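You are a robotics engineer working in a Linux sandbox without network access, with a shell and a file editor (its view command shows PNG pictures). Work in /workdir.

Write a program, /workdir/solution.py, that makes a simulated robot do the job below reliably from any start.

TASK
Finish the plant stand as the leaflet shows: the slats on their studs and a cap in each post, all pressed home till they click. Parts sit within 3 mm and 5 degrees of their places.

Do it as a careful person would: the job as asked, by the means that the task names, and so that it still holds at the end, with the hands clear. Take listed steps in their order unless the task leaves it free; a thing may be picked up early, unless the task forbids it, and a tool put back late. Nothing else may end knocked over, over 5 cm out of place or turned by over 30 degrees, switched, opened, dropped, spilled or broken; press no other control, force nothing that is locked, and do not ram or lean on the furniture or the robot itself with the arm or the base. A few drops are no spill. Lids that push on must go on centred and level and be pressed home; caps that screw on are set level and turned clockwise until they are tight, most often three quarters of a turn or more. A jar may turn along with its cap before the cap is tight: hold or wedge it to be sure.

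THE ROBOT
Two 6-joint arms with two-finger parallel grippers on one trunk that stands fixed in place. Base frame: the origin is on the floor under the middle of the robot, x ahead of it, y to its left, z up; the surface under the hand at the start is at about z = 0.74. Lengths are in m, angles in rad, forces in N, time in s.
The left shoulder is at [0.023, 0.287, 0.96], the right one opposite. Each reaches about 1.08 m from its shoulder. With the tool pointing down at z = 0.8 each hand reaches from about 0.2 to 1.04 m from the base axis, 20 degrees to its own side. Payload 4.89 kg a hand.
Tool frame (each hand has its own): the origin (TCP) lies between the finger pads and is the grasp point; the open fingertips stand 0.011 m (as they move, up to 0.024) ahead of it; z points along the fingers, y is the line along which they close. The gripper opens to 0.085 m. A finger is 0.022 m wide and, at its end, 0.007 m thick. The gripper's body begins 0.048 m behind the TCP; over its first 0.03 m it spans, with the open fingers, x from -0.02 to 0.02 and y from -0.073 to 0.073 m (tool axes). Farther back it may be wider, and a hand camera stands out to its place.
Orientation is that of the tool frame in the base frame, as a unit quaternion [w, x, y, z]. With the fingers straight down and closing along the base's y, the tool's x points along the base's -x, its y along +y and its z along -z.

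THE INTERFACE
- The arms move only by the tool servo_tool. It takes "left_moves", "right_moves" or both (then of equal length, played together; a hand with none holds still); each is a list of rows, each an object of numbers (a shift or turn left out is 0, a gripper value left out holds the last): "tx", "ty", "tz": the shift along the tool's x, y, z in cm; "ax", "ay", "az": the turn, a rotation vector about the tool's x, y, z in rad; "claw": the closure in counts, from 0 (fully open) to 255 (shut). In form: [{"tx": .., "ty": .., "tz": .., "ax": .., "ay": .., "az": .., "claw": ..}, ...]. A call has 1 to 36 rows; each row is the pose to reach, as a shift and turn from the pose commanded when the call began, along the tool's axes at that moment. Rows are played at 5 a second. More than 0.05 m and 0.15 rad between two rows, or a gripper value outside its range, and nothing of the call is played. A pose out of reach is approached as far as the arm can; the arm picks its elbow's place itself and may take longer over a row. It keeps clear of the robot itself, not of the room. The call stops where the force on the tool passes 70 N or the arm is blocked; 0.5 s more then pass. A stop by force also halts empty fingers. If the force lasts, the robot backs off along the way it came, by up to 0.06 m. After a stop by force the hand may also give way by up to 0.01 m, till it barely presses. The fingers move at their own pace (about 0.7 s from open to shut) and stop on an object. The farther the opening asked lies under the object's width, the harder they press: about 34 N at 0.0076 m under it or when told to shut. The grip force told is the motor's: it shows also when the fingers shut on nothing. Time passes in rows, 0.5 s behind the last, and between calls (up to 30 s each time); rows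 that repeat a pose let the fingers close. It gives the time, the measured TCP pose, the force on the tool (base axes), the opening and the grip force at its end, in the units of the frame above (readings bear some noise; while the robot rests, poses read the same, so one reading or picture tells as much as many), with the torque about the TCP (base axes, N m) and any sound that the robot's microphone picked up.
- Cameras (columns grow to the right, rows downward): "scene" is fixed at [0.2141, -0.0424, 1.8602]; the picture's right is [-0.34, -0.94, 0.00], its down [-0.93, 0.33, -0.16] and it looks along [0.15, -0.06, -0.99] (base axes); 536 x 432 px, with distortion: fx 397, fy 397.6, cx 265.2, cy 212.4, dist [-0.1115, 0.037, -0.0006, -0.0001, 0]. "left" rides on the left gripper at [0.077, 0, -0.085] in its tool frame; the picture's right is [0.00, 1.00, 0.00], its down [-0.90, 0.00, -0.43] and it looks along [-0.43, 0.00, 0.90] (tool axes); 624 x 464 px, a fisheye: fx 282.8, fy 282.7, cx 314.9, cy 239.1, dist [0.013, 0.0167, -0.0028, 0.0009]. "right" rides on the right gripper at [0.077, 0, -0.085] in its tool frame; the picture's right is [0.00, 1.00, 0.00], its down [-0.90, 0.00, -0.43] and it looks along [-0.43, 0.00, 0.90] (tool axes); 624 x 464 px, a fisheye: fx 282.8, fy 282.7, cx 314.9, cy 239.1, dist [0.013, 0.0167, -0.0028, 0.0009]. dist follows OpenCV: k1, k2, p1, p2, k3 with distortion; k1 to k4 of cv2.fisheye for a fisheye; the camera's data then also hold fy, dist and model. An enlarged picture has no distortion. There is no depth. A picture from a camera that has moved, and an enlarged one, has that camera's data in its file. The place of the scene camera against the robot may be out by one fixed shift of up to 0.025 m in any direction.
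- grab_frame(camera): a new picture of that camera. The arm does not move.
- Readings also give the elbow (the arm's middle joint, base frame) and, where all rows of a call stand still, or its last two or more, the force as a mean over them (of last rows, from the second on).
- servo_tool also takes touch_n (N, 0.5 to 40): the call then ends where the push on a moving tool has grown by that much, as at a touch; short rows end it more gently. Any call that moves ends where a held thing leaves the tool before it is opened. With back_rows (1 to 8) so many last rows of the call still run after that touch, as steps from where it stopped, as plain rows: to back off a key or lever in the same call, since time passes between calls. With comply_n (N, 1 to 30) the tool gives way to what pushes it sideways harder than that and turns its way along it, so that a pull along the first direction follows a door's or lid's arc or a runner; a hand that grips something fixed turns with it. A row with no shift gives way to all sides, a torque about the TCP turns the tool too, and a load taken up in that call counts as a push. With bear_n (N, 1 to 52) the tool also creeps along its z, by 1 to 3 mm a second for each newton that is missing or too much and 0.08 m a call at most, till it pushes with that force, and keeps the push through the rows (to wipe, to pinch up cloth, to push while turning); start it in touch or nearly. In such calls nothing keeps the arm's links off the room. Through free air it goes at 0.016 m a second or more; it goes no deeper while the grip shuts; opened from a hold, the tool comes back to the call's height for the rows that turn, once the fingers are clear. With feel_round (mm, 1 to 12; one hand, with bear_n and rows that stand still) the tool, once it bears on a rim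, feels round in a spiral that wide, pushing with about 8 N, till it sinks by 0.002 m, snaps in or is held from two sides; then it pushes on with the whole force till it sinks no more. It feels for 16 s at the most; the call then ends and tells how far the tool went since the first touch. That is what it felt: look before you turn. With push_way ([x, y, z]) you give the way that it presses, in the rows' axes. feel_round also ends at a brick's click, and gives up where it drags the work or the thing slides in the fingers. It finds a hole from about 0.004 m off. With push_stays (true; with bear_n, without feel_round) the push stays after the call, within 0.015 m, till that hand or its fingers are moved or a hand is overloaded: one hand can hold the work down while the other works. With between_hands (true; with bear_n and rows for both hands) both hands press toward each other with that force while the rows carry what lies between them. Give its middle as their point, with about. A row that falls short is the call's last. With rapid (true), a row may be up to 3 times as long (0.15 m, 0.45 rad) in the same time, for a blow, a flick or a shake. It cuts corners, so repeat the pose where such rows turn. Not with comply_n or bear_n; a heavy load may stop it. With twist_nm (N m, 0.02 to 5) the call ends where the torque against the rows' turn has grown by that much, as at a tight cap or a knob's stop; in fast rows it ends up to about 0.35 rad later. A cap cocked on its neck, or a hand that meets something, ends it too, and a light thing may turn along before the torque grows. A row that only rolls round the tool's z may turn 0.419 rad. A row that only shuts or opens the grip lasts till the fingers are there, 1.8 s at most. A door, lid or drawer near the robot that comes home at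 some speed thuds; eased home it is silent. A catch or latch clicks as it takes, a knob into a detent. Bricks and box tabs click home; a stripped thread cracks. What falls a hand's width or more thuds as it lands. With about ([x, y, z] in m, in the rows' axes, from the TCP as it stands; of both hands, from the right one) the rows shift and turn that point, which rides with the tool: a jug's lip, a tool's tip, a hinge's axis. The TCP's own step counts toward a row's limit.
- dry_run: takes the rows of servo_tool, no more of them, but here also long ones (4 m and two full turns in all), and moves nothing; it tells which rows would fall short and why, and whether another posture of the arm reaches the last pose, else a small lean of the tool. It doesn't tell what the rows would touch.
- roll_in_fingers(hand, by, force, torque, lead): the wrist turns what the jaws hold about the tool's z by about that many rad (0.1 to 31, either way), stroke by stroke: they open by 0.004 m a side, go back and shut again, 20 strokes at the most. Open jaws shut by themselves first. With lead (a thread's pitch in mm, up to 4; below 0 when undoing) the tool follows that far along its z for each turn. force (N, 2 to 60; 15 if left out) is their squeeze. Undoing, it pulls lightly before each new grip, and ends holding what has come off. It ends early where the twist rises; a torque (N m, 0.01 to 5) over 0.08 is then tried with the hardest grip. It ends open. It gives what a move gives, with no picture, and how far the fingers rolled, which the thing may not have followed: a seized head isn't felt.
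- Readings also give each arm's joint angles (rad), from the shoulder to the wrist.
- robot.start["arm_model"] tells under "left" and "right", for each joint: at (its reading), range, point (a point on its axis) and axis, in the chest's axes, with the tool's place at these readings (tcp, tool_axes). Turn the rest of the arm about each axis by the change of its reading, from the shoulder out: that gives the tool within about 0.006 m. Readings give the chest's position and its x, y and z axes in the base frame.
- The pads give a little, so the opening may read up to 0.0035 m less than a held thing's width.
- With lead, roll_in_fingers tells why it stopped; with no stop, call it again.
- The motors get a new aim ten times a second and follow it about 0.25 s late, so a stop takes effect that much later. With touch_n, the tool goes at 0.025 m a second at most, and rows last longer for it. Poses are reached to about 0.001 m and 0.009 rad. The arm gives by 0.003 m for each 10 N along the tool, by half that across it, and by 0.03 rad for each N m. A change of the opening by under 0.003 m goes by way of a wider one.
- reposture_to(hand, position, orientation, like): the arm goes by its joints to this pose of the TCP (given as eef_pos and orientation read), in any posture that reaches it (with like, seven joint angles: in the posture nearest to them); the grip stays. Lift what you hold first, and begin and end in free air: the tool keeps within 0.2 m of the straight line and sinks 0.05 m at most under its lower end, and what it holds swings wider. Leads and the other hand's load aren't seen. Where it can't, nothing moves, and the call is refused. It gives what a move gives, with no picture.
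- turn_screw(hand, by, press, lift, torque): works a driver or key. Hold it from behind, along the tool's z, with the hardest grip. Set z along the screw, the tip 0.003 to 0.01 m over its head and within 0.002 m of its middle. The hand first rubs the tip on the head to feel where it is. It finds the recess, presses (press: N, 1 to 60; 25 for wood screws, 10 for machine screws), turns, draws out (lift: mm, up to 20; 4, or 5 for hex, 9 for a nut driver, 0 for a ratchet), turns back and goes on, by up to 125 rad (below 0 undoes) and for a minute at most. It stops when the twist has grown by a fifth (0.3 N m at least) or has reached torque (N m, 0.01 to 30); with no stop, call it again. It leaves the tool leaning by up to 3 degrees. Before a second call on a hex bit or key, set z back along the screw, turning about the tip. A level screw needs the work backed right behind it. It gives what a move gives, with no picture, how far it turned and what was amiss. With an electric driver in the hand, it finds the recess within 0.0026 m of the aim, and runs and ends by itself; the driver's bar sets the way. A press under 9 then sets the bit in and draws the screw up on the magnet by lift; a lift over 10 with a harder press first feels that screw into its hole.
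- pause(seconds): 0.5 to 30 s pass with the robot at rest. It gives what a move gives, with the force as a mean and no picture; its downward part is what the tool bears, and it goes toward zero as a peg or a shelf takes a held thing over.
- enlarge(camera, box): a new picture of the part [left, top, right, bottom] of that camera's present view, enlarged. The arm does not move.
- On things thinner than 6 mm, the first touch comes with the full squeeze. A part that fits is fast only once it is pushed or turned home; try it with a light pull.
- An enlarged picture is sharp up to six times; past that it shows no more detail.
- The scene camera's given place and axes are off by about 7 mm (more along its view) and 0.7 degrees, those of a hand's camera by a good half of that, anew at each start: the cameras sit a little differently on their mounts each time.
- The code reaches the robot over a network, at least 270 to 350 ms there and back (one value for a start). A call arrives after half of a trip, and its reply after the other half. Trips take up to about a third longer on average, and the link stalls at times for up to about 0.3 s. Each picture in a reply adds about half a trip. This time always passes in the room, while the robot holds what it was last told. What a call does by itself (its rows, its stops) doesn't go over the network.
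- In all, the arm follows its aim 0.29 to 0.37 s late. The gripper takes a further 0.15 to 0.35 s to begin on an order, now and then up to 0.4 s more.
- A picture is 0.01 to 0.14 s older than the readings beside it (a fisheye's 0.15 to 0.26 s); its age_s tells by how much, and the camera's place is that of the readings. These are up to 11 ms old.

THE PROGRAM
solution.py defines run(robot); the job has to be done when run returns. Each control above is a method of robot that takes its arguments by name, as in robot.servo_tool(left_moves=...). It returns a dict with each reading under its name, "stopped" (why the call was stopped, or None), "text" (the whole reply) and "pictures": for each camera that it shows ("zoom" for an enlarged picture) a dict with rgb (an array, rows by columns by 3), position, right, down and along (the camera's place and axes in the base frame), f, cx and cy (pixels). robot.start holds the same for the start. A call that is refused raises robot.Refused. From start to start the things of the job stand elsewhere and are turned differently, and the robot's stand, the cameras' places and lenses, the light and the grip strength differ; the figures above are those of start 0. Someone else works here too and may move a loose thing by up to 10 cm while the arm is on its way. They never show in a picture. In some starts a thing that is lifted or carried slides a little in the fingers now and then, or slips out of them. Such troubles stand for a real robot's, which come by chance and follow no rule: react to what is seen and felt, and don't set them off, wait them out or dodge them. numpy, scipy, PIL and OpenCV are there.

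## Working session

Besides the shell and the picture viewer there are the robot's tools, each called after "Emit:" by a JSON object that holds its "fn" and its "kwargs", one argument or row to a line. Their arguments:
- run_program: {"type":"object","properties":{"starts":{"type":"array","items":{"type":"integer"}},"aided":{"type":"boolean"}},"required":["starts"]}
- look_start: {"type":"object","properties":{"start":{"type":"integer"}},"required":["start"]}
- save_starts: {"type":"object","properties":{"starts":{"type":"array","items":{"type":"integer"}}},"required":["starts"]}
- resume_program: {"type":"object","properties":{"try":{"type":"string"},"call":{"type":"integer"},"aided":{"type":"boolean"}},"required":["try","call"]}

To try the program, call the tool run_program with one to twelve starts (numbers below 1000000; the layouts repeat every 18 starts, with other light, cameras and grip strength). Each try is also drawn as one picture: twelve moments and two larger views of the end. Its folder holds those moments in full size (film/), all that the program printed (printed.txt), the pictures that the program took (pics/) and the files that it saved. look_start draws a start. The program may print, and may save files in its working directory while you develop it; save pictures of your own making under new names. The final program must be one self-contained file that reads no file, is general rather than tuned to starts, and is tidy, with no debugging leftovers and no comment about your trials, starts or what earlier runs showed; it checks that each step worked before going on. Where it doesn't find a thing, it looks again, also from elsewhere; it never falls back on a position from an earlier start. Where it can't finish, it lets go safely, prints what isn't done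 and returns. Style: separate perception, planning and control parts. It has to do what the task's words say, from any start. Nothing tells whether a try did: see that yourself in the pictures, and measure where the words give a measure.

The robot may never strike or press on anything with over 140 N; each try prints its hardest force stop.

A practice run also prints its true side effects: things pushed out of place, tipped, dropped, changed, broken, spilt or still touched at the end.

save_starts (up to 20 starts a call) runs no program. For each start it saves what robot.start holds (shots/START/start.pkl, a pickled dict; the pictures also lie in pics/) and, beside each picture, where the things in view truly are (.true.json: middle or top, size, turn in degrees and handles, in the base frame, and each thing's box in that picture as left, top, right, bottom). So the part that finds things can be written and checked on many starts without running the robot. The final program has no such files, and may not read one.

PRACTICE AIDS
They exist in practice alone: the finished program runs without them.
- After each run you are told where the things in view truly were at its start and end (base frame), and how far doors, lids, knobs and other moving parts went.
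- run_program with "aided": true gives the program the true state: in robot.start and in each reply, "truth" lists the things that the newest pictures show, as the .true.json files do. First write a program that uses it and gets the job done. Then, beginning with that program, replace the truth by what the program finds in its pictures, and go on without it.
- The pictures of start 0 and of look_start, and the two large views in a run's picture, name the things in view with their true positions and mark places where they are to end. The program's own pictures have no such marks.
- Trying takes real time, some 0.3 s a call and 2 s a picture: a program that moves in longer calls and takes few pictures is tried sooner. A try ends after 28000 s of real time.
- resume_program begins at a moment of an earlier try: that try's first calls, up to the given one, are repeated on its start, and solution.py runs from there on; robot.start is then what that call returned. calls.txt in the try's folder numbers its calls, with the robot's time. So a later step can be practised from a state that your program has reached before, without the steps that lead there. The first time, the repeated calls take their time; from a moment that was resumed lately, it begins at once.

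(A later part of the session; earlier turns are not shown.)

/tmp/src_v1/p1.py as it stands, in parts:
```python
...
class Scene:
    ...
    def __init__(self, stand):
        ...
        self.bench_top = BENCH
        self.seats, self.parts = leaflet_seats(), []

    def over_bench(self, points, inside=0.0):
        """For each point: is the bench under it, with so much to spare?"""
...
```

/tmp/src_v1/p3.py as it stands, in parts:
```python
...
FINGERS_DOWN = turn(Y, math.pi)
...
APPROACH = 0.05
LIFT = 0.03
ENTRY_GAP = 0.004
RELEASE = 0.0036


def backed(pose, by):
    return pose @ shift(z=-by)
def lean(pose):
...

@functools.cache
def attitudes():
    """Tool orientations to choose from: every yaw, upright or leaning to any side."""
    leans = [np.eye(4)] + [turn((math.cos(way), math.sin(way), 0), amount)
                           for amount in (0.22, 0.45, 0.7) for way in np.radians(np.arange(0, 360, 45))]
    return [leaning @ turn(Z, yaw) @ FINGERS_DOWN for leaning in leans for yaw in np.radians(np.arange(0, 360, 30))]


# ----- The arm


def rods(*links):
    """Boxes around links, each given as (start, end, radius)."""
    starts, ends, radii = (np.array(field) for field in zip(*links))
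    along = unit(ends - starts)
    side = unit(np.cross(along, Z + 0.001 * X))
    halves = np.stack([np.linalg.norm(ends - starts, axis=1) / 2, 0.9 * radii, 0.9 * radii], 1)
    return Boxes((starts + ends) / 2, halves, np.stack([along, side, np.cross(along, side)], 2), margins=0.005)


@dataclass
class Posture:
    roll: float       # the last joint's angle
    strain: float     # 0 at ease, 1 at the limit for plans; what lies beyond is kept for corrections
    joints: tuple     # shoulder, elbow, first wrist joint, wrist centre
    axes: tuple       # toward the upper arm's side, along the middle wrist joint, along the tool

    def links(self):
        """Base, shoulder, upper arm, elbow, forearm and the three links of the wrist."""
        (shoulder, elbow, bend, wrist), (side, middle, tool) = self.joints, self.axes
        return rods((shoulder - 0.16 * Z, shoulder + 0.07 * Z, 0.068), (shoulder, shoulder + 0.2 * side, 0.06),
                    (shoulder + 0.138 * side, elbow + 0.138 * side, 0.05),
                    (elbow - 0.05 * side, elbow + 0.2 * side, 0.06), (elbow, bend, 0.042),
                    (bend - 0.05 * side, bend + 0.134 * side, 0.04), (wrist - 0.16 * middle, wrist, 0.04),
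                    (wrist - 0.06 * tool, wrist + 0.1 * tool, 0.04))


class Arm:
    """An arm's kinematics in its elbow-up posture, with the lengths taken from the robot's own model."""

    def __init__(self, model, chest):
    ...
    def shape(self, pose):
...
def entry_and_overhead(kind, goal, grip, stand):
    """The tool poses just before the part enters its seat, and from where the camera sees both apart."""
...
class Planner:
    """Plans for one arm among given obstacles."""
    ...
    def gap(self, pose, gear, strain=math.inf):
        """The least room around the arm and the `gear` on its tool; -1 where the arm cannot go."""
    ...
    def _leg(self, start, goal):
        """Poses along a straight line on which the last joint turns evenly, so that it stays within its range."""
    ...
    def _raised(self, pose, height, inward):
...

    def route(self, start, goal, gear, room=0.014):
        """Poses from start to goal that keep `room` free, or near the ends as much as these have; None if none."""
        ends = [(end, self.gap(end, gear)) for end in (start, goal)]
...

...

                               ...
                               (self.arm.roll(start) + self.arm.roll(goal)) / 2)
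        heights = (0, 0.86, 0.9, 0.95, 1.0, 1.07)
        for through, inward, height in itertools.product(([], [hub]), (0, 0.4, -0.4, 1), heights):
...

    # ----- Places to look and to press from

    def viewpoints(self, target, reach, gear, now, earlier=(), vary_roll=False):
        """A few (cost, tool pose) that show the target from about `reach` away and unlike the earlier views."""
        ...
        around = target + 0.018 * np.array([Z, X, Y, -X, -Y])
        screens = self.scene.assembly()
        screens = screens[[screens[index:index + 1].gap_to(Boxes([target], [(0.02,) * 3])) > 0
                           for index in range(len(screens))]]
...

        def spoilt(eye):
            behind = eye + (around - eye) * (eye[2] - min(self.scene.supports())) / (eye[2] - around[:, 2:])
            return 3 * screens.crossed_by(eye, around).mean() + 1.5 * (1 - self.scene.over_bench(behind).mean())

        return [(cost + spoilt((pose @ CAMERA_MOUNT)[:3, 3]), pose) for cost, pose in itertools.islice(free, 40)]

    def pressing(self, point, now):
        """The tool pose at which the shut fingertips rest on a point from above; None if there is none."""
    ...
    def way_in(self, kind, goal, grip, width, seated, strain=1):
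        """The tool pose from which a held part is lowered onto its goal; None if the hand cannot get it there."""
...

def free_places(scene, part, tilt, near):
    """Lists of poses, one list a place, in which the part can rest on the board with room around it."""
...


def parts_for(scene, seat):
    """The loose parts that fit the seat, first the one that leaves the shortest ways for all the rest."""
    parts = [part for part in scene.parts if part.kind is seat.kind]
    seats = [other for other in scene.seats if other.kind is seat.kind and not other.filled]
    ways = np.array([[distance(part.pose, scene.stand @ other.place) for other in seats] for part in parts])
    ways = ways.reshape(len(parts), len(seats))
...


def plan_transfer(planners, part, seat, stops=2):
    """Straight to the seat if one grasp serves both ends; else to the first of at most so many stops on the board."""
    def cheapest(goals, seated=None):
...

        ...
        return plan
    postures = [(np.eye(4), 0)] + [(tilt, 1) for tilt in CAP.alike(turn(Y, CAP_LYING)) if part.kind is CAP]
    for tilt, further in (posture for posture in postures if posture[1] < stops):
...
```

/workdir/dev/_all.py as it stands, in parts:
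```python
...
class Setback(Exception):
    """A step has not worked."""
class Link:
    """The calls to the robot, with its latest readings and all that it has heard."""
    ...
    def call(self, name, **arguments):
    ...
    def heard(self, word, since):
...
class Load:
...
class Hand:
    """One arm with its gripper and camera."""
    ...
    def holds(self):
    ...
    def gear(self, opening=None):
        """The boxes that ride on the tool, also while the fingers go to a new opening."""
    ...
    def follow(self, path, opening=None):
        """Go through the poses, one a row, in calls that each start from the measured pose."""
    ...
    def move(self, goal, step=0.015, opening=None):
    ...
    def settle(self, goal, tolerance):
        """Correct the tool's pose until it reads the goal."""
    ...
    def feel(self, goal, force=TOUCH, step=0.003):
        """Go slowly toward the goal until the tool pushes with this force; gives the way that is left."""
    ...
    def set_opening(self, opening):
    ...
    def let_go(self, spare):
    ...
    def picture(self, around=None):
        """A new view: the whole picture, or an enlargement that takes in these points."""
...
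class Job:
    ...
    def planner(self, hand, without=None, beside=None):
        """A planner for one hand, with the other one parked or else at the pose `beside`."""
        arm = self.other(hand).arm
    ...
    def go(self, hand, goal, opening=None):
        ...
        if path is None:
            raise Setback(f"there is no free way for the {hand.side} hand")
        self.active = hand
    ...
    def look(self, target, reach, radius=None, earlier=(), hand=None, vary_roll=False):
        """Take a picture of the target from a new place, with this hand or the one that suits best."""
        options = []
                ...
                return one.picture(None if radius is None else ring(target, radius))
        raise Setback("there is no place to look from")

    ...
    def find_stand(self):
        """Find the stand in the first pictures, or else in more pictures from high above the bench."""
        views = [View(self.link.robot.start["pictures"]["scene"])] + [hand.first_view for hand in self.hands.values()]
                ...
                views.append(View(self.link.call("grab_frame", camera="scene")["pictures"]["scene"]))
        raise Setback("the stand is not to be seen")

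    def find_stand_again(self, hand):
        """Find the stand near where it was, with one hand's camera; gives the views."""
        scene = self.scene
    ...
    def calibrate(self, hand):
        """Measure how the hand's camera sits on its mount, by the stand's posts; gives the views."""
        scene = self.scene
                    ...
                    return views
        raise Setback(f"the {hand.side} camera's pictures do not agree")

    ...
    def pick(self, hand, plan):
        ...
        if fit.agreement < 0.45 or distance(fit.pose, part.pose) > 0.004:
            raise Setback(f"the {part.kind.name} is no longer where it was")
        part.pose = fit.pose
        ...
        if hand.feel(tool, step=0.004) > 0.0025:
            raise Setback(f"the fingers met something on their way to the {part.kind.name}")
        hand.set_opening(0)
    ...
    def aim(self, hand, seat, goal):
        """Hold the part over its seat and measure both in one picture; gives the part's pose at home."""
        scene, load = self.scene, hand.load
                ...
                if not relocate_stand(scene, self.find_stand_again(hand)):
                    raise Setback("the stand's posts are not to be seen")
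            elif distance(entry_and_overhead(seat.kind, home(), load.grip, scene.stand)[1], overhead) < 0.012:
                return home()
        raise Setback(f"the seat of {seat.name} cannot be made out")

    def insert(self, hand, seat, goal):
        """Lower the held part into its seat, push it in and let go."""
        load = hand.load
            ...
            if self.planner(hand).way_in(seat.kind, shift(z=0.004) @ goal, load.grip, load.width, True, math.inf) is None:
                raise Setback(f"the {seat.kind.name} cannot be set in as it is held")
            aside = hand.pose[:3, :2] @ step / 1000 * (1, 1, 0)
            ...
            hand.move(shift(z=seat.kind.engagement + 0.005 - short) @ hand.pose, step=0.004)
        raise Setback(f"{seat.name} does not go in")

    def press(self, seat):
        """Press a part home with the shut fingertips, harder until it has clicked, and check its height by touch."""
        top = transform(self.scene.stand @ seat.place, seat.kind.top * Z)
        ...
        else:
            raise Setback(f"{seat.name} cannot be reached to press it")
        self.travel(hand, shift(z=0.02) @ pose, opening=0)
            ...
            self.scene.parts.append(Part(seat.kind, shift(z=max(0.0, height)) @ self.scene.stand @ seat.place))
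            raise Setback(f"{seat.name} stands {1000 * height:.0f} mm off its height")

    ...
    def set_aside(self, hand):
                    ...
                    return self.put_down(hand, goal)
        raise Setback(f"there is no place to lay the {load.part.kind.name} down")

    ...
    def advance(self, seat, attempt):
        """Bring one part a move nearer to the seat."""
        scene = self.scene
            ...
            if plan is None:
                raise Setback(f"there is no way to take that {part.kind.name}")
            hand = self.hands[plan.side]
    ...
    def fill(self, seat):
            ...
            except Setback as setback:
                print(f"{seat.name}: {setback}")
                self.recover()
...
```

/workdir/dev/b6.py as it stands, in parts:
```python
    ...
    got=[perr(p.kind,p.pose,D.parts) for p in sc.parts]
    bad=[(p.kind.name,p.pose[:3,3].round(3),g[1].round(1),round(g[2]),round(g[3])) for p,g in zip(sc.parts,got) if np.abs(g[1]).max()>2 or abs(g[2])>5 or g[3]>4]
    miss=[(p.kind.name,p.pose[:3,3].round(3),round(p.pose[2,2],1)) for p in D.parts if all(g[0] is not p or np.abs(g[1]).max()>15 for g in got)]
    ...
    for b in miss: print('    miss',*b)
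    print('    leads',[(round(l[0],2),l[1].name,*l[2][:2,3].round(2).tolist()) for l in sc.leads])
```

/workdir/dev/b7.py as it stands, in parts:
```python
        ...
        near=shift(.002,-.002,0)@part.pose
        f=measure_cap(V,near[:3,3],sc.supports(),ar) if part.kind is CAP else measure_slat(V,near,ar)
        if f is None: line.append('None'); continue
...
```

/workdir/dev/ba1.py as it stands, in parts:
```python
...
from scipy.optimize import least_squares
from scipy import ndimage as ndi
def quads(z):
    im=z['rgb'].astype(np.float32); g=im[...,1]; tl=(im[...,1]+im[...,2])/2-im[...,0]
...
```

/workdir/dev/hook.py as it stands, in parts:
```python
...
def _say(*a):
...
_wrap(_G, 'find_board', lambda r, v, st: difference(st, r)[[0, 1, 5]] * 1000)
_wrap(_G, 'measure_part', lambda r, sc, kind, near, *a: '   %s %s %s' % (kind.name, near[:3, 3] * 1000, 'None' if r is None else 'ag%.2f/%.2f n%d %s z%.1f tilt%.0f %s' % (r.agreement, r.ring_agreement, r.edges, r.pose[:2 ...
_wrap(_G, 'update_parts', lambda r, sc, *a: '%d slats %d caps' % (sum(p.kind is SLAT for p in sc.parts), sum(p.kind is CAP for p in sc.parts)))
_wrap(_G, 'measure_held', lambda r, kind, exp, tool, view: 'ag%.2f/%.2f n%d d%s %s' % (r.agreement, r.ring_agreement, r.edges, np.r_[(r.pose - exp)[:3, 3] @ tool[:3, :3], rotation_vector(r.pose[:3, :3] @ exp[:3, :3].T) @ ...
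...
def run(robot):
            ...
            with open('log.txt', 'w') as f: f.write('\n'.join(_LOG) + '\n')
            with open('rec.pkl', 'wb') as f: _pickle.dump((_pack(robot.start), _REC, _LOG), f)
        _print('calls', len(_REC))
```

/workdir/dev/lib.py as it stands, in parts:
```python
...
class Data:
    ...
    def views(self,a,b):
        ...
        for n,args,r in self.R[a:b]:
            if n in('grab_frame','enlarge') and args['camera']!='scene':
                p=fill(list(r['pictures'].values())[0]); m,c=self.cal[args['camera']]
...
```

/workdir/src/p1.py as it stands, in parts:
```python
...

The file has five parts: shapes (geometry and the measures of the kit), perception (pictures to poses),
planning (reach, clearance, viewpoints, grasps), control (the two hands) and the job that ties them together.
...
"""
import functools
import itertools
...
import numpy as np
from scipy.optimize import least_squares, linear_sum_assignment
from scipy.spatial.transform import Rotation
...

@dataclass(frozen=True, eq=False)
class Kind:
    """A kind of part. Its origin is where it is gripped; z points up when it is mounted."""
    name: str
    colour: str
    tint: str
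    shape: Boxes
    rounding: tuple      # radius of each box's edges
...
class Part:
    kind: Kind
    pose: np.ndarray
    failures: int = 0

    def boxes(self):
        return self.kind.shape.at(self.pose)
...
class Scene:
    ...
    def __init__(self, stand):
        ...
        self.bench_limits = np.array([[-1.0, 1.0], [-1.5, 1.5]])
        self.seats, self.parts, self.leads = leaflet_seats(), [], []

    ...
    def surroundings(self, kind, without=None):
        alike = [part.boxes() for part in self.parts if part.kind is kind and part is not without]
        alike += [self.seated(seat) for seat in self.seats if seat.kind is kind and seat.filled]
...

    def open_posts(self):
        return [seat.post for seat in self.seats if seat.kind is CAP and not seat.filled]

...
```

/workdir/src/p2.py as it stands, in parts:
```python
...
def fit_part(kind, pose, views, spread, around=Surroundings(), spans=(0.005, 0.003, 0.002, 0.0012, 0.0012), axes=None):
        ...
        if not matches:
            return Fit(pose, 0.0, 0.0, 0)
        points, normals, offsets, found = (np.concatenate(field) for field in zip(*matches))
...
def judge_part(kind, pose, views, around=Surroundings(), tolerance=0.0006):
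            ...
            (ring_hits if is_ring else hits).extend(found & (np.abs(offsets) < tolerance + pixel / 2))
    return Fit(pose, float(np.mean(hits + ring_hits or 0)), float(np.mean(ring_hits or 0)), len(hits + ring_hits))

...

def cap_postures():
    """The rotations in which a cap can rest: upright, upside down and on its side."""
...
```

```bash
cd /workdir; python3 - <<'EOF'
s=open('src/p1.py').read()
s=s.replace("from scipy.optimize","from scipy import ndimage\nfrom scipy.optimize")
s=s.replace("self.seats, self.parts, self.leads = leaflet_seats(), [], []","self.seats, self.parts = leaflet_seats(), []")
s=s.replace('''    pose: np.ndarray
    failures: int = 0
''','''    pose: np.ndarray
    agreement: float = 0.0     # how well the latest pictures bore the pose out
    failures: int = 0
''')
s=s.replace('''    def open_posts(self):''','''    def loose_parts(self, kind):
        return [part for part in self.parts if part.kind is kind]

    def empty_seats(self, kind):
        return [seat for seat in self.seats if seat.kind is kind and not seat.filled]

    def open_posts(self):''')
s=s.replace("return [seat.post for seat in self.seats if seat.kind is CAP and not seat.filled]","return [seat.post for seat in self.empty_seats(CAP)]")
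s=s.replace("[part.boxes() for part in self.parts if part.kind is kind and part is not without]","[part.boxes() for part in self.loose_parts(kind) if part is not without]")
open('src/p1.py','w').write(s)

s=open('src/p2.py').read()
a=s.index('def cap_postures')
s=s[:a]+'''@functools.cache
def cap_rotations(askew):
    """The rotations in which a cap rests on a level support (upright, upside down, on its side), or all of them."""
    if not askew:
        return [turn(Z, math.radians(yaw)) @ turn(Y, roll)
                for roll, whole in ((0, 90), (math.pi, 90), (CAP_LYING, 360)) for yaw in range(0, whole, 10)]
    return [turn(Z, 2.4 * index) @ turn(Y, math.acos(height)) @ turn(Z, spin)
            for index, height in enumerate(np.linspace(-0.99, 0.99, 70)) for spin in np.radians((0, 22, 45, 68))]


def search_cap(views, near, supports, around, rotations, stray=0.015):
    """Poses of a cap within `stray` of a point, best first, by its silhouette in the views."""
    cell, guesses = 0.001, []
    for support in supports:
        middle = shift(near[0], near[1], support + 0.013)
        sheet, stencil = Sheet(middle, stray + 0.036, stray + 0.036, cell), Sheet(middle, 0.036, 0.036, cell)
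        layers = [sheet.lay(view, ["black"], around) for view in views]
        for rotation in rotations:
            pose = resting(CAP, rotation, *(near + 0.0065 * rotation[:3, 2])[:2], support)
            scores = 0
            for view, (black, seen) in zip(views, layers):
                inside, beside = contrast_template(stencil.shadow(view.origin, CAP.shape.grown(-0.0004).at(pose)), 3)
                scores = scores + cv2.matchTemplate((black + 0.4 * (1 - seen)).astype(np.float32),
                                                    inside - 0.5 * beside, cv2.TM_CCORR) / len(views)
            away = np.hypot(*(np.indices(scores.shape) - len(scores) // 2)) * cell
            score, column, row = peak(scores - 2 * np.maximum(away - 0.008, 0).astype(np.float32))
            guesses.append((score, shift(*(np.array([column, row]) - len(scores) // 2) * cell) @ pose))
    return sorted(guesses, key=lambda guess: -guess[0])


def fit_cap(pose, views, around, askew):
    spread = [0.004, 0.004, 0.004, 0.3, 0.3, 0.3] if askew else [0.004, 0.004, 0.0002, 0.002, 0.002, 0.2]
    return fit_part(CAP, pose, views, spread, around, (0.003, 0.002, 0.002, 0.0012, 0.0012), axes=np.eye(3))


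def measure_cap(views, near, supports, around, askew=False):
    """The best fit of a cap near a point, with its lowest point at one of the supports' heights."""
    guesses = search_cap(views, near, supports, around, cap_rotations(askew))
    tried = []
    for score, pose in guesses:
        if score < max(0.3, guesses[0][0] - 0.15) or len(tried) == (16 if askew else 8):
            break
        if all(turn_between(pose, alike) > 0.45 for other in tried for alike in CAP.alike(other)):
            tried.append(pose)
    return best_fit([fit_cap(pose, views, around, askew) for pose in tried])


def measure_slat(views, near, around):
    """The best fit of a slat that lies about like `near`, on whichever face."""
    def fitted(pose):
        return fit_part(SLAT, pose, views, [0.01, 0.01, 0.01, 0.2, 0.05, 0.05], around,
                        (0.008, 0.005, 0.003, 0.002, 0.0012, 0.0012))

    fits = []
    for roll in np.radians((0, 25, -25, 90, 55, -55)):
        fit = fitted(near @ turn(X, roll))
        if fit.ring_agreement < 0.3:
            flipped = fitted(fit.pose @ turn(X, math.pi))
            fit = flipped if flipped.ring_agreement > 0.3 else best_fit([fit, flipped])
        fits.append(fit)
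        if fit.agreement > 0.85 and fit.ring_agreement > 0.7:
            break
    return best_fit(fits)


def closest_views(views, point, screens=Boxes()):
    """The four views that show a point largest."""
    views = [view for view in views if view.contains(view.project(point), border=8)
             and not screens.crossed_by(view.origin, point[None])[0]]
    return sorted(views, key=lambda view: np.linalg.norm(view.origin - point) / view.focal[0])[:4]


def measure_part(scene, part, views):
    """The fit of a loose part that is about where it is thought to be."""
    around, point = scene.surroundings(part.kind, without=part), part.boxes().centres.mean(0)
    if part.kind is SLAT:
        return measure_slat(closest_views(views, point), part.pose, around)
    views = closest_views(views, point, around.screens)
    if not views:
        return best_fit([])
    level, askew = measure_cap(views, point, scene.supports(), around), fit_cap(part.pose, views, around, askew=True)
    return askew if len(views) > 1 and askew.agreement > level.agreement + 0.15 else level


def admit(scene, part):
    """Add a newly seen part to the scene, unless something else takes up its place."""
    if part.boxes().gap_to(scene.loose() + scene.assembly() + TRUNK) > -0.006:
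        scene.parts.append(part)


def update_parts(scene, views, centre, half_x, half_y):
    """In a region of the bench: measure the known parts anew, forget those that are gone and add new ones."""
    sheet = Sheet(make_pose(scene.board[:3, :3], (*centre[:2], scene.board[2, 3] + 0.006)), half_x, half_y, 0.002)
    for part in sorted(scene.parts, key=lambda part: distance(part.pose, sheet.pose)):
        if (np.abs(transform(inverse(sheet.pose), part.pose[:3, 3])[:2]) < (half_x, half_y)).all():
            fit = measure_part(scene, part, views)
            part.agreement = fit.agreement
            if fit.agreement > PLAUSIBLE:
                part.pose = fit.pose
            elif judge_part(part.kind, part.pose, views, scene.surroundings(part.kind, part)).edges >= FEWEST_EDGES:
                scene.parts.remove(part)
    for kind, spot in (SLAT, spot_slats), (CAP, spot_caps):
        around = scene.surroundings(kind)
        around.screens = around.screens.grown(0.004)
        for score, pose in spot(sheet, *sheet.mosaic(views, [kind.colour], around)):
            part = Part(kind, resting(kind, make_pose(pose[:3, :3]), *pose[:2, 3], scene.board[2, 3]))
            if part.boxes().gap_to(scene.loose()) > -0.016:
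                fit = measure_part(scene, part, views)
                if fit.agreement > PLAUSIBLE:
                    admit(scene, Part(kind, fit.pose, fit.agreement))
                elif score > 0.7:
                    admit(scene, part)


def carve(scene, kind, views, centre, half=0.22, cell=0.004):
    """For a block of space over the bench: how well the views agree on the kind's colour in each cell.

    Also gives the matrix that takes a cell's indices to its place.
    """
    around = scene.surroundings(kind)
    around.screens = around.screens.grown(0.002)
    floor = make_pose(scene.board[:3, :3], (*centre[:2], min(scene.supports())))
    sheets = [Sheet(floor @ shift(z=cell * level), half, half, cell) for level in range(round(0.2 / cell))]
    layers = (sheet.mosaic(views, [kind.colour], around) for sheet in sheets)
    evidence = np.array([(colour - 0.5) * count / (count + 2) for colour, count in layers]).T
    places = make_pose(floor[:3, :3] * cell, sheets[0].point(0, 0))
    return ndimage.gaussian_filter(evidence, 0.007 / cell, mode="constant", cval=-0.2), places


def trace_slat(evidence, places):
    """The pose, but for its roll, of the line of a slat's length that runs through the best cells."""
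    reach = round(SLAT.shape.halves[0, 0] / np.linalg.norm(places[:3, 0]))
    strong = np.argwhere(evidence >= min(0.4 * evidence.max(), evidence.max()))
    first, second = strong[np.random.default_rng(0).integers(len(strong), size=(2, 6000))]
    ways = unit(second - first + 0.001 * X)
    lines = first[:, None] + ways[:, None] * np.arange(-2 * reach, 2 * reach + 1)[:, None]
    values = ndimage.map_coordinates(evidence, lines.transpose(2, 0, 1), order=1, cval=-0.2)
    scores = ndimage.uniform_filter1d(values, 2 * reach + 1, axis=1, mode="constant", cval=-0.2)
    line, step = np.unravel_index(scores.argmax(), scores.shape)
    along = unit(places[:3, :3] @ ways[line])
    side = unit(np.cross(Z + 0.001 * Y, along))
    return make_pose(np.array([along, side, np.cross(along, side)]).T, transform(places, lines[line, step]))


def find_fallen(scene, kind, views, centre):
    """Look near a point for a part that may lean on something or lie on the stand, and add it to the scene."""
    evidence, places = carve(scene, kind, views, centre)
    cells, around = transform(places, np.moveaxis(np.indices(evidence.shape), 0, -1)), scene.surroundings(kind)
    for _ in range(3):
        if evidence.max() < 0.02:
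            return
        if kind is SLAT:
            guess = trace_slat(evidence, places)
            fit = best_fit([measure_slat(closest_views(views, guess[:3, 3]), guess @ shift(x=slide), around)
                            for slide in (0, 0.014, -0.014)])
        else:
            guess = shift(*cells.reshape(-1, 3)[evidence.argmax()])
            fit = measure_cap(closest_views(views, guess[:3, 3]), guess[:3, 3],
                              guess[2, 3] - np.array([0.009, 0.014, 0.019]), around, askew=True)
        if fit.agreement > PLAUSIBLE:
            return admit(scene, Part(kind, fit.pose, fit.agreement))
        evidence[(np.abs(transform(inverse(guess), cells)) < kind.shape.halves[0] + 0.01).all(-1)] = -0.2


def measure_held(kind, expected, tool, view):
    """The fit of a part in the fingers, where it may have slid along the pads and turned between them."""
    spread = [0.004, 0.0007, 0.002 if kind is SLAT else 0.0007, 0.005, 0.1, 0.005]
    slides = (0, 0.005, -0.005, 0.01, -0.01) + ((0.016, -0.016, 0.022, -0.022) if kind is SLAT else ())
    fits = []
    for pitch, slide in itertools.product((0, 0.12, -0.12, 0.3, -0.3), slides):
        start = tool @ shift(x=slide) @ turn(Y, pitch) @ inverse(tool) @ expected
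        fits.append(fit_part(kind, start, [view], spread, spans=(0.003, 0.002, 0.0012, 0.0008, 0.0008),
                             axes=tool[:3, :3]))
        if fits[-1].agreement > CONVINCING and (kind is CAP or fits[-1].ring_agreement > 0.5):
            break
    return best_fit(fits)
'''
s=s.replace('''@dataclass
class Fit:
    pose: np.ndarray
    agreement: float     # share of the expected edges that are where the pose puts them
    ring_agreement: float
    edges: int
''','''PLAUSIBLE, CONVINCING = 0.5, 0.7
FEWEST_EDGES = 30


@dataclass
class Fit:
    pose: np.ndarray
    agreement: float = 0.0     # share of the expected edges that are where the pose puts them
    ring_agreement: float = 0.0
    edges: int = 0


def best_fit(fits):
    return max(fits, key=lambda fit: fit.agreement, default=Fit(np.eye(4)))
''')
s=s.replace("return Fit(pose, 0.0, 0.0, 0)","return Fit(pose)")
s=s.replace("    return Fit(pose, float(np.mean(hits + ring_hits or 0)), float(np.mean(ring_hits or 0)), len(hits + ring_hits))",
"""    hits += ring_hits
    return Fit(pose, sum(hits) / max(len(hits), 2 * FEWEST_EDGES), sum(ring_hits) / max(len(ring_hits), 8), len(hits))""")
open('src/p2.py','w').write(s)

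s=open('src/p3.py').read()
s=s.replace('''            behind = eye + (around - eye) * (eye[2] - min(self.scene.supports())) / (eye[2] - around[:, 2:])
            return 3 * screens.crossed_by(eye, around).mean() + 1.5 * (1 - self.scene.over_bench(behind).mean())
''','''            return (3 * screens.crossed_by(eye, around) + 1.5 * floor.crossed_by(eye, around, beyond=9)).mean()
''')
s=s.replace("        screens = self.scene.assembly()\n","        screens, floor = self.scene.assembly(), self.scene.off_bench()\n")
s=s.replace('''    def route(self, start, goal, gear, room=0.014):
        """Poses from start to goal that keep `room` free, or near the ends as much as these have; None if none."""''','''    def _overhang(self, path):
        """How far, at worst, the tool comes nearer to the bench's edge than suits a load at its height."""
        places = np.array([pose[:3, 3] for pose in path])
        return (0.5 * (places[:, 2] - self.scene.board[2, 3]) - self.scene.inside_bench(places)).max()

    def route(self, start, goal, gear, laden=False, room=0.014):
        """Poses from start to goal that keep `room` free, or near the ends as much as these have; None if none."""''')
a=s.index("        heights = (0, 0.86"); b=s.index("    # ----- Places to look")
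s=s[:a]+'''        def paths():
            for through, inward, height in itertools.product(([], [hub]), (0, 0.4, -0.4, 1), CRUISING_HEIGHTS):
                corners = [start, self._raised(start, height, inward), *through, self._raised(goal, height, inward), goal]
                yield [pose for before, after in itertools.pairwise(corners) if not np.allclose(before, after)
                       for pose in self._leg(before, after)] or [goal]

        least = max(0.0, self._overhang([start, goal])) + 0.005
        ordered = sorted(paths(), key=lambda path: max(least, self._overhang(path))) if laden else paths()
        return next((path for path in ordered if all(map(clear, path[::4])) and all(map(clear, path))), None)

'''+s[b:]
s=s.replace("RELEASE = 0.0036\n","RELEASE = 0.0036\nCRUISING_HEIGHTS = (0, 0.86, 0.9, 0.95, 1.0, 1.07)\nTIPPING = math.radians(42)\n")
s=s.replace('''    parts = [part for part in scene.parts if part.kind is seat.kind]
    seats = [other for other in scene.seats if other.kind is seat.kind and not other.filled]
''','''    parts, seats = scene.loose_parts(seat.kind), scene.empty_seats(seat.kind)
''')
a=s.index("    postures = [(np.eye(4), 0)]")
s=s[:a]+'''    for tilt, settled, further in ways_to_lay(part.kind):
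        for goals in free_places(scene, part, tilt, home) if further < stops else ():
            plans = filter(None, (cheapest([goal]) for goal in goals))
            for plan in sorted(plans, key=lambda plan: plan.cost):
                lying = make_pose(plan.goal[:3, :3]) @ inverse(tilt) @ settled
                lying = resting(part.kind, lying, *plan.goal[:2, 3], scene.board[2, 3])
                if plan_transfer(planners, Part(part.kind, lying), seat, further):
                    return plan
    return None
'''
s=s.replace('''def free_places(''','''def ways_to_lay(kind):
    """As (tilt when it is let go, tilt in which it settles, stops that it may still need on the way to its seat)."""
    level = np.eye(4)
    if kind is SLAT:
        return [(level, level, 0)] + [(turn(X, way * TIPPING), level, 0) for way in (1, -1)]
    return [(level, level, 0)] + [(tilt, tilt, 1) for tilt in CAP.alike(turn(Y, CAP_LYING))]


def free_places(''')
open('src/p3.py','w').write(s)
EOF
cat > src/p5.py <<'EOF'


# =====================================================================================================
# The job
# =====================================================================================================

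ATTEMPTS = 12
PUSH_IN = 16.0
PRESSES = (20.0, 30.0, 40.0)
SEARCH_STEPS = [(0, 0), (0, 0), (1.5, 0), (-1.5, 0), (0, 1.5), (0, -1.5), (3, 0), (-3, 0)]


def ring(centre, radius):
    return centre + radius * np.array([X, Y, -X, -Y])


class Job:
    def __init__(self, robot):
        self.link = Link(robot)
        self.hands = {side: Hand(self.link, side) for side in ("left", "right")}
        self.scene, self.active = None, self.hands["left"]
        self.fallen, self.not_found = [], set()

    # ----- Getting about

    def other(self, hand):
        return self.hands["left" if hand.side == "right" else "right"]

    def planner(self, hand, without=None, beside=None):
        """A planner for one hand, with the other one parked or else at the pose `beside`."""
        arm = self.other(hand).arm
        obstacles = self.scene.obstacles(without) + arm.shape(arm.parking if beside is None else beside)
        return Planner(hand.side, hand.arm, self.scene, obstacles)

    def park(self, hand):
        if distance(hand.pose, hand.arm.parking) > 0.02:
            self.go(hand, hand.arm.parking)

    def go(self, hand, goal, opening=None):
        planner = self.planner(hand, beside=self.other(hand).pose)
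        path = planner.route(hand.pose, goal, hand.gear(opening), laden=bool(hand.load))
        if path is None:
            raise Setback(f"there is no free way for the {hand.side} hand")
        self.active = hand
        hand.follow(path, opening)

    def travel(self, hand, goal, opening=None):
        self.park(self.other(hand))
        self.go(hand, goal, opening)

    # ----- Looking

    def look(self, target, reach, radius=None, earlier=(), hand=None, vary_roll=False):
        """Take a picture of the target from a new place, with this hand or the one that suits best."""
        options = []
        for one in [hand] if hand else self.hands.values():
            opening = None if one.load else FULL_OPENING
            places = self.planner(one).viewpoints(target, reach, one.gear(opening), one.pose, earlier, vary_roll)
            options += [(cost + 0.25 * (one is not self.active), one, pose, opening) for cost, pose in places]
        for _, one, pose, opening in sorted(options, key=lambda option: option[0])[:12]:
            if self.planner(one).route(one.pose, pose, one.gear(opening)):
                self.travel(one, pose, opening)
                return one.picture(None if radius is None else ring(target, radius))
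        raise Setback("there is no place to look from")

    def look_around(self, target, reach, count=2, hand=None):
        views = []
        for _ in range(count):
            views.append(self.look(target, reach, earlier=views, hand=hand))
        return views

    def find_stand(self):
        """Find the stand in the first pictures, or else in more pictures from high above the bench."""
        views = [View(self.link.robot.start["pictures"]["scene"])] + [hand.first_view for hand in self.hands.values()]
        for x, y in (0.45, 0.3), (0.65, 0.3), (0.45, 0.45), (None, None):
            stand, score = find_stand(views)
            if score > 0.45:
                self.scene = Scene(stand)
                return
            if x:
                for hand, way in zip(self.hands.values(), (1, -1)):
                    hand.move(shift(x, way * y, 1.15) @ FINGERS_DOWN, step=0.04)
                views = [hand.picture() for hand in self.hands.values()]
                views.append(View(self.link.call("grab_frame", camera="scene")["pictures"]["scene"]))
        raise Setback("the stand is not to be seen")

    def find_stand_again(self, hand):
        """Find the stand near where it was, with one hand's camera; gives the views."""
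        scene = self.scene
        views = self.look_around(transform(scene.stand, 0.1 * Z), 0.36, hand=hand)
        for half, cell, yaws in (0.15, 0.005, np.arange(-45, 46, 3)), (0.015, 0.002, np.arange(-3, 3.1, 0.5)):
            stand, score = search_stand(views, scene.stand, half, cell, np.radians(yaws))
            if score < 0.35:
                raise Setback("the stand is not to be seen")
            scene.stand = stand
        return views

    def calibrate(self, hand):
        """Measure how the hand's camera sits on its mount, by the stand's posts; gives the views."""
        scene = self.scene
        for _ in range(3):
            views = self.find_stand_again(hand)
            near = math.copysign(0.085, transform(inverse(scene.stand), hand.arm.shoulder)[1])
            for y, reach in (near, 0.2), (near, 0.28), (near, 0.2), (-near, 0.24), (0, 0.2):
                views.append(self.look(transform(scene.stand, (0, y, 0.125)), reach, 0.14, views, hand, vary_roll=True))
            for stray in 0.025, 0.006:
                found = [sight_posts(view, scene.stand, scene.open_posts(), stray=stray) for view in views]
                if sum(map(bool, found)) < 6:
                    break
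                scene.stand, hand.mount_error, typical = calibrate(sum(found, []), scene.stand)
                for view in views:
                    view.pose = nudged(view.reported, hand.mount_error)
            else:
                if typical < 0.3:
                    return views
        raise Setback(f"the {hand.side} camera's pictures do not agree")

    def get_bearings(self):
        self.find_stand()
        scene, views = self.scene, []
        for hand in self.hands.values():
            views += self.calibrate(hand)
        scene.board = scene.stand
        for x, y in (-0.08, -0.33), (-0.17, 0), (-0.08, 0.33):
            views += self.look_around(transform(scene.board, (x, y, 0)), 0.32)
        scene.board = find_board(views, scene.stand)
        scene.bench_limits = find_bench_limits(views, scene.board)
        update_parts(scene, views, scene.board[:3, 3], 0.3, 0.6)

    def search_near(self, kind, place, thorough):
        """Look for parts around a place; tells whether one more of this kind is known afterwards."""
        scene, known = self.scene, len(self.scene.loose_parts(kind))
        target = np.array([*place[:2], scene.board[2, 3] + 0.04])
        views = self.look_around(target, 0.3, count=4 if thorough else 2)
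        update_parts(scene, views, target, 0.25, 0.25)
        if thorough and sum(part.agreement > 0 for part in scene.loose_parts(kind)) <= known:
            scene.parts = [part for part in scene.parts
                           if part.agreement > 0 or np.linalg.norm(part.pose[:3, 3] - target) > 0.2]
            find_fallen(scene, kind, views, target)
        return len(scene.loose_parts(kind)) > known

    def search(self, kind):
        """Go over the whole work place for a part, first briefly and then from all sides."""
        places = [(x, y, 0) for x, way in ((-0.12, 1), (0.06, -1)) for y in way * np.array([0.42, 0.14, -0.14, -0.42])]
        for thorough, place in itertools.product((False, True), places):
            with contextlib.suppress(Setback):
                if self.search_near(kind, transform(self.scene.board, place), thorough):
                    return
        self.not_found.add(kind)

    def inspect(self, part):
        """Measure a part and what lies around it from close by; tells whether it was where it was thought."""
        scene, target, views = self.scene, part.boxes().centres.mean(0), []
        reach, radius = (0.24, 0.15) if part.kind is SLAT else (0.19, 0.11)
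        for count in range(1, 5):
            views.append(self.look(target, reach, radius, views))
            if count > 1 and measure_part(scene, part, views).agreement > CONVINCING:
                break
        update_parts(scene, views, target, 0.2, 0.2)
        return part.agreement > PLAUSIBLE and np.linalg.norm(part.pose[:3, 3] - target) < 0.03

    # ----- Handling a part

    def pick(self, hand, plan):
        part, grasp, scene = plan.part, plan.grasp, self.scene
        self.travel(hand, backed(part.pose @ grasp.tool, APPROACH), plan.opening)
        view = hand.picture(None if part.kind is SLAT else ring(part.pose[:3, 3], 0.035))
        fit = fit_part(part.kind, part.pose, [view], [0.003, 0.003, 0.0001, 0.001, 0.001, 0.03],
                       scene.surroundings(part.kind, part), spans=(0.002, 0.0012, 0.0012), axes=np.eye(3))
        if fit.edges >= FEWEST_EDGES:
            if fit.agreement < 0.35 or distance(fit.pose, part.pose) > 0.004:
                raise Setback(f"the {part.kind.name} is no longer where it was")
            part.pose = fit.pose
        tool = part.pose @ grasp.tool
        hand.settle(backed(tool, APPROACH), 0.001)
        if hand.feel(tool, step=0.004) > 0.0025:
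            raise Setback(f"the fingers met something on their way to the {part.kind.name}")
        hand.set_opening(0)
        off = difference(tool, hand.pose)
        hand.load = Load(part, grasp.tool @ shift(off[0], 0, off[2]) @ turn(Y, off[4]), grasp.width)
        if hand.holds():
            scene.parts.remove(part)
            if hand.feel(shift(z=LIFT) @ hand.pose, force=8, step=0.005) < 0.005:
                return
            hand.feel(tool)
            scene.parts.append(part)
        hand.load = None
        hand.set_opening(plan.opening)
        raise Setback(f"the {part.kind.name} was not gripped squarely or does not come free")

    def put_down(self, hand, goal):
        load = hand.load
        self.travel(hand, shift(z=LIFT) @ goal @ load.grip)
        hand.settle(shift(z=LIFT) @ goal @ load.grip, 0.001)
        hand.feel(shift(z=-0.002) @ goal @ load.grip, force=3, step=0.002)
        self.release(hand)

    def release(self, hand):
        load = hand.load
        load.part.pose = hand.pose @ inverse(load.grip)
        self.scene.parts.append(load.part)
        hand.let_go(3 * RELEASE)
        hand.move(backed(hand.pose, LIFT), step=0.005)

    def aim(self, hand, seat, goal):
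        """Hold the part over its seat and measure both in one picture; gives the part's pose at home."""
        scene, load = self.scene, hand.load

        def home():
            return min(seat.kind.alike(scene.stand @ seat.place), key=lambda pose: turn_between(pose, goal))

        for _ in range(4):
            overhead = entry_and_overhead(seat.kind, home(), load.grip, scene.stand)[1]
            self.travel(hand, overhead)
            held = hand.pose @ inverse(load.grip)
            view = hand.picture(None if seat.kind is SLAT else np.vstack([ring(held[:3, 3], 0.022),
                                                                          ring(home()[:3, 3], 0.024)]))
            fit = measure_held(seat.kind, hand.pose @ inverse(load.grip), hand.pose, view)
            if fit.agreement > 0.4:
                load.grip = inverse(fit.pose) @ hand.pose
            in_view = load.boxes().at(hand.pose).grown(0.001)
            if relocate_stand(scene, [view], in_view) < (2 if seat.kind is SLAT else 1):
                if not relocate_stand(scene, self.find_stand_again(hand)):
                    raise Setback("the stand's posts are not to be seen")
            elif distance(entry_and_overhead(seat.kind, home(), load.grip, scene.stand)[1], overhead) < 0.012:
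                return home()
        raise Setback(f"the seat of {seat.name} cannot be made out")

    def insert(self, hand, seat, goal):
        """Lower the held part into its seat, push it in and let go."""
        load = hand.load
        for step in SEARCH_STEPS:
            goal = self.aim(hand, seat, goal)
            if self.planner(hand).way_in(seat.kind, shift(z=0.004) @ goal, load.grip, load.width, True, math.inf) is None:
                raise Setback(f"the {seat.kind.name} cannot be set in as it is held")
            aside = hand.pose[:3, :2] @ step / 1000 * (1, 1, 0)
            entry = entry_and_overhead(seat.kind, shift(*aside) @ goal, load.grip, self.scene.stand)[0]
            hand.move(shift(z=0.006) @ entry, step=0.01)
            hand.settle(shift(z=0.003) @ entry, 0.0004)
            since, tool = len(self.link.sounds), shift(*aside) @ goal @ load.grip
            short = hand.feel(tool, step=0.002)
            if short < 0.007:
                if not self.link.heard("snap", since):
                    hand.feel(shift(z=-short - 0.006) @ hand.pose, force=PUSH_IN, step=0.0015)
                short = hand.pose[2, 3] - tool[2, 3]
            if short < 0.005 or self.link.heard("snap", since):
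                hand.let_go(RELEASE)
                seat.filled = True
                hand.move(shift(z=0.016) @ backed(hand.pose, 0.008), step=0.005)
                seat.clicked = self.link.heard("snap", since) and not self.link.heard("pop", since)
                return
            if seat.kind is CAP and 0.001 < short - CAP.engagement < 0.008:
                load.grip = inverse(goal) @ shift(z=short - CAP.engagement) @ goal @ load.grip
            hand.move(shift(z=max(0.005, seat.kind.engagement + 0.005 - short)) @ hand.pose, step=0.004)
        raise Setback(f"{seat.name} does not go in")

    def press(self, seat):
        """Press a part home with the shut fingertips, harder until it has clicked, and check its height by touch."""
        top = transform(self.scene.stand @ seat.place, seat.kind.top * Z)
        for hand in self.active, self.other(self.active):
            pose = self.planner(hand).pressing(top, hand.pose)
            if pose is not None:
                break
        else:
            raise Setback(f"{seat.name} cannot be reached to press it")
        self.travel(hand, shift(z=0.02) @ pose, opening=0)
        hand.set_opening(0)
        hand.settle(shift(z=0.02) @ pose, 0.001)
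        since = len(self.link.sounds)
        hand.feel(shift(z=0.002) @ pose, step=0.004)
        for force in PRESSES:
            hand.feel(shift(z=pose[2, 3] - hand.pose[2, 3] - 0.008 - force / 2000) @ hand.pose, force, step=0.002)
            height = hand.pose[2, 3] - pose[2, 3]
            seat.clicked |= self.link.heard("snap", since)
            if seat.clicked or height < -0.004:
                break
        hand.move(shift(z=0.02) @ pose, step=0.008)
        if abs(height) > 0.003:
            seat.filled = seat.clicked = False
            self.fallen.append((seat.kind, top))
            raise Setback(f"{seat.name} stands {1000 * height:.0f} mm off its height")

    # ----- After a setback

    def recover(self):
        """Get the hand off whatever it is near, and empty."""
        hand = self.active
        for _ in range(3):
            if hand.load and not hand.holds():
                self.fallen.append((hand.load.part.kind, hand.pose[:3, 3]))
                hand.load = None
            try:
                if self.planner(hand).gap(hand.pose, hand.gear()) < 0.012:
                    hand.move(shift(z=0.008) @ backed(hand.pose, 0.025), step=0.006)
                if hand.load:
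                    self.set_aside(hand)
                return
            except Setback as setback:
                print(setback)
        if hand.load:
            hand.feel(shift(z=min(self.scene.supports()) - hand.pose[2, 3]) @ hand.pose, force=3)
            self.release(hand)

    def set_aside(self, hand):
        load, planner = hand.load, self.planner(hand)
        tilts = [tilt for tilt, _, _ in ways_to_lay(load.part.kind)]
        for tilt in (tilt for tilt in tilts if lean(tilt @ load.grip) < 1.05):
            for goal in itertools.chain(*free_places(self.scene, load.part, tilt, hand.pose)):
                above = planner.way_in(load.part.kind, goal, load.grip, load.width, False)
                if above is not None and planner.route(hand.pose, above, hand.gear()):
                    return self.put_down(hand, goal)
        raise Setback(f"there is no place to lay the {load.part.kind.name} down")

    def find_what_fell(self):
        """Look for each part that has fallen, which is then the first to be taken up."""
        while self.fallen:
            kind, place = self.fallen.pop()
            known = list(self.scene.parts)
            if not self.search_near(kind, place, thorough=True):
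                self.search(kind)
            for part in self.scene.parts:
                part.failures -= part not in known

    # ----- The steps of the leaflet

    def advance(self, seat):
        """Bring one part a move nearer to the seat."""
        scene = self.scene
        self.find_what_fell()
        if not scene.loose_parts(seat.kind) and seat.kind not in self.not_found:
            self.search(seat.kind)
        for part in parts_for(scene, seat)[:1]:
            part.failures += 1
            if not self.inspect(part):
                return
            plan = plan_transfer([self.planner(hand, without=part) for hand in self.hands.values()], part, seat)
            if plan is None:
                raise Setback(f"there is no way to take that {part.kind.name}")
            hand = self.hands[plan.side]
            self.pick(hand, plan)
            if plan.seat:
                self.insert(hand, seat, plan.goal)
                self.press(seat)
            else:
                self.put_down(hand, plan.goal)
                part.failures = -1

    def fill(self, seat):
        for _ in range(ATTEMPTS):
            if seat.clicked:
                return
            try:
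                if seat.filled:
                    return self.press(seat)
                self.advance(seat)
            except Setback as setback:
                print(f"{seat.name}: {setback}")
                self.recover()

    def finish(self):
        self.get_bearings()
        for seat in self.scene.seats:
            self.fill(seat)

    def withdraw(self):
        for hand in self.active, self.other(self.active):
            try:
                self.park(hand)
            except Setback as setback:
                print(setback)

    def report(self):
        seats = self.scene.seats if self.scene else leaflet_seats()
        missing = [seat.name for seat in seats if not seat.filled]
        silent = [seat.name for seat in seats if seat.filled and not seat.clicked]
        if missing:
            print("Not mounted:", ", ".join(missing))
        if silent:
            print("Mounted and pressed, but not heard to click:", ", ".join(silent))
        if not missing and not silent:
            print("All slats and caps have clicked home.")


def run(robot):
    job = Job(robot)
    try:
        job.finish()
    except Setback as setback:
        print(f"The job stops: {setback}")
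    if job.scene:
        job.withdraw()
    job.report()
EOF
sed -i 's/^import functools/import contextlib\nimport functools/' src/p1.py
python3 - <<'EOF'
s=open('/workdir/dev/hook.py').read()
a=s.index("_wrap(_G, 'measure_part'"); b=s.index("_wrap(_G, 'update_parts'")
s=s[:a]+'''def _fit(kind, r): return 'ag%.2f/%.2f n%d %s z%.1f tilt%.0f %s' % (r.agreement, r.ring_agreement, r.edges, r.pose[:2, 3] * 1000, r.pose[2, 3] * 1000, np.degrees(angle_between(r.pose[:3, 2], Z)), _perr(kind, r.pose) if r.edges else '')
_wrap(_G, 'measure_part', lambda r, sc, part, V: '   %s %s %s' % (part.kind.name, part.pose[:3, 3] * 1000, _fit(part.kind, r)))
_wrap(_G, 'admit', lambda r, sc, part: '%s %s ag%.2f %s %s' % (part.kind.name, part.pose[:3, 3] * 1000, part.agreement, part in sc.parts, _perr(part.kind, part.pose)))
_ff = find_fallen
_SNAPS = []
def find_fallen(scene, kind, views, centre):
    _SNAPS.append((len(_REC), kind.name, centre, scene.stand, scene.board, scene.bench_limits, [s.filled for s in scene.seats], [(p.kind.name, p.pose) for p in scene.parts], [v.pose for v in views], [v.cast for v in views]))
    n = len(scene.parts); t = _time.time(); _ff(scene, kind, views, centre)
    _say('#%d find_fallen %s %s +%d (%.0fs)' % (len(_REC), kind.name, centre * 1000, len(scene.parts) - n, _time.time() - t))
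'''+s[b:]
s=s.replace("            with open('rec.pkl', 'wb') as f:","            with open('snaps.pkl', 'wb') as f: _pickle.dump(_SNAPS, f)\n            with open('rec.pkl', 'wb') as f:")
open('/workdir/dev/hook.py','w').write(s)
s=open('/workdir/dev/b6.py').read()
s=s[:s.index("    print('    leads'")]
s=s.replace("abs(g[2])>5 or g[3]>4","abs(g[2])>35 or p.agreement==0")
open('/workdir/dev/b6.py','w').write(s)
s=open('/workdir/dev/b7.py').read()
s=s.replace("f=measure_cap(V,near[:3,3],sc.supports(),ar) if part.kind is CAP else measure_slat(V,near,ar)","f=measure_part(sc,Part(part.kind,near),V)")
open('/workdir/dev/b7.py','w').write(s)
EOF
(python3 -u dev/b6.py > /tmp/b6.txt 2>&1 &) ; time python3 dev/b7.py; sleep 75; cat /tmp/b6.txt
```

```text
2 s0.89/1.00 | s0.90/1.00 | c0.85 | c0.90 | cL0.87 | cL0.82 | c0.90 | c0.73
5 s0.96/1.00 | s0.80/1.00 | c0.84 | c0.64 | c0.81 | cL0.67 | cL0.88 | cL0.57
9 s0.95/0.98 | s0.92/1.00 | cL0.85 | c0.76 | c0.99 | c0.83 | c0.89 | c0.87
11 s0.87/1.00 | s1.00/1.00 ![ 0.5 -0.6 -1. ] t28 y28 n332 | c0.98 | c0.95 | c0.90 | cL0.68 | c0.82 | cL0.83
17 s0.88/0.98 | s0.84/1.00 ![0.1 0.3 0.2] t5 y5 n332 | c1.00 | cL0.71 | cL0.53 | c0.94 | c0.77 | c0.86
21 s0.91/1.00 | s0.90/1.00 | cL0.77 | c0.78 | c0.83 | c0.88 | c0.87 | cL0.80
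24 s0.88/1.00 | s0.97/0.99 ![-0.2  1.2 -0.5] t14 y14 n314 | cL0.88 | c0.75 | c0.90 | c0.91 | c0.85 | c0.58 ![-0.7  2.5 -0. ] t77 y78 n86
26 s0.95/1.00 | s0.89/1.00 | cL0.63 | c0.98 | c0.74 | c0.86 | c0.90 | c0.79
33 s0.90/0.99 | s0.93/1.00 | c0.87 | c0.83 | c0.85 | c0.88 | c0.90 | c0.90
slat [0.9  0.04 0.19 0.26 0.37 0.37] [0.97 0.61 0.82 0.76 7.92 7.93]
cap [ 0.85 -0.03  0.03 -0.47  0.    0.19] [0.93 0.76 1.   0.76 0.01 0.75]
2 [-0.208  1.    -0.47   1.   ] 12 rms1.0 16s
5 [-0.206  1.    -0.47   1.   ] 12 rms0.7 16s
    bad slat [0.49  0.3   0.757] [-0.4  0.3 -0.2] 179 179
9 [-0.208  1.    -0.472  1.   ] 12 rms0.6 15s
11 [-0.206  1.    -0.47   0.544] 12 rms1.3 17s
    bad cap [ 0.276 -0.233  0.757] [ 0.5  0.9 -1.5] -77 0
17 [-0.206  1.    -0.47   0.544] 12 rms1.0 19s
    bad slat [ 0.49  -0.336  0.762] [ 0.4 -0.7  5. ] 154 154
    bad cap [0.265 0.173 0.753] [-3.8 -1.  -0.5] 0 0
21 [-0.206  1.    -0.472  1.   ] 12 rms0.8 15s
    bad slat [ 0.639 -0.284  0.757] [-0.7  0.5 -0.2] 175 175
    bad slat [0.64  0.401 0.757] [0.4 0.5 0.4] 179 179
real	0m34.799s
user	0m33.466s
sys	0m0.572s
```

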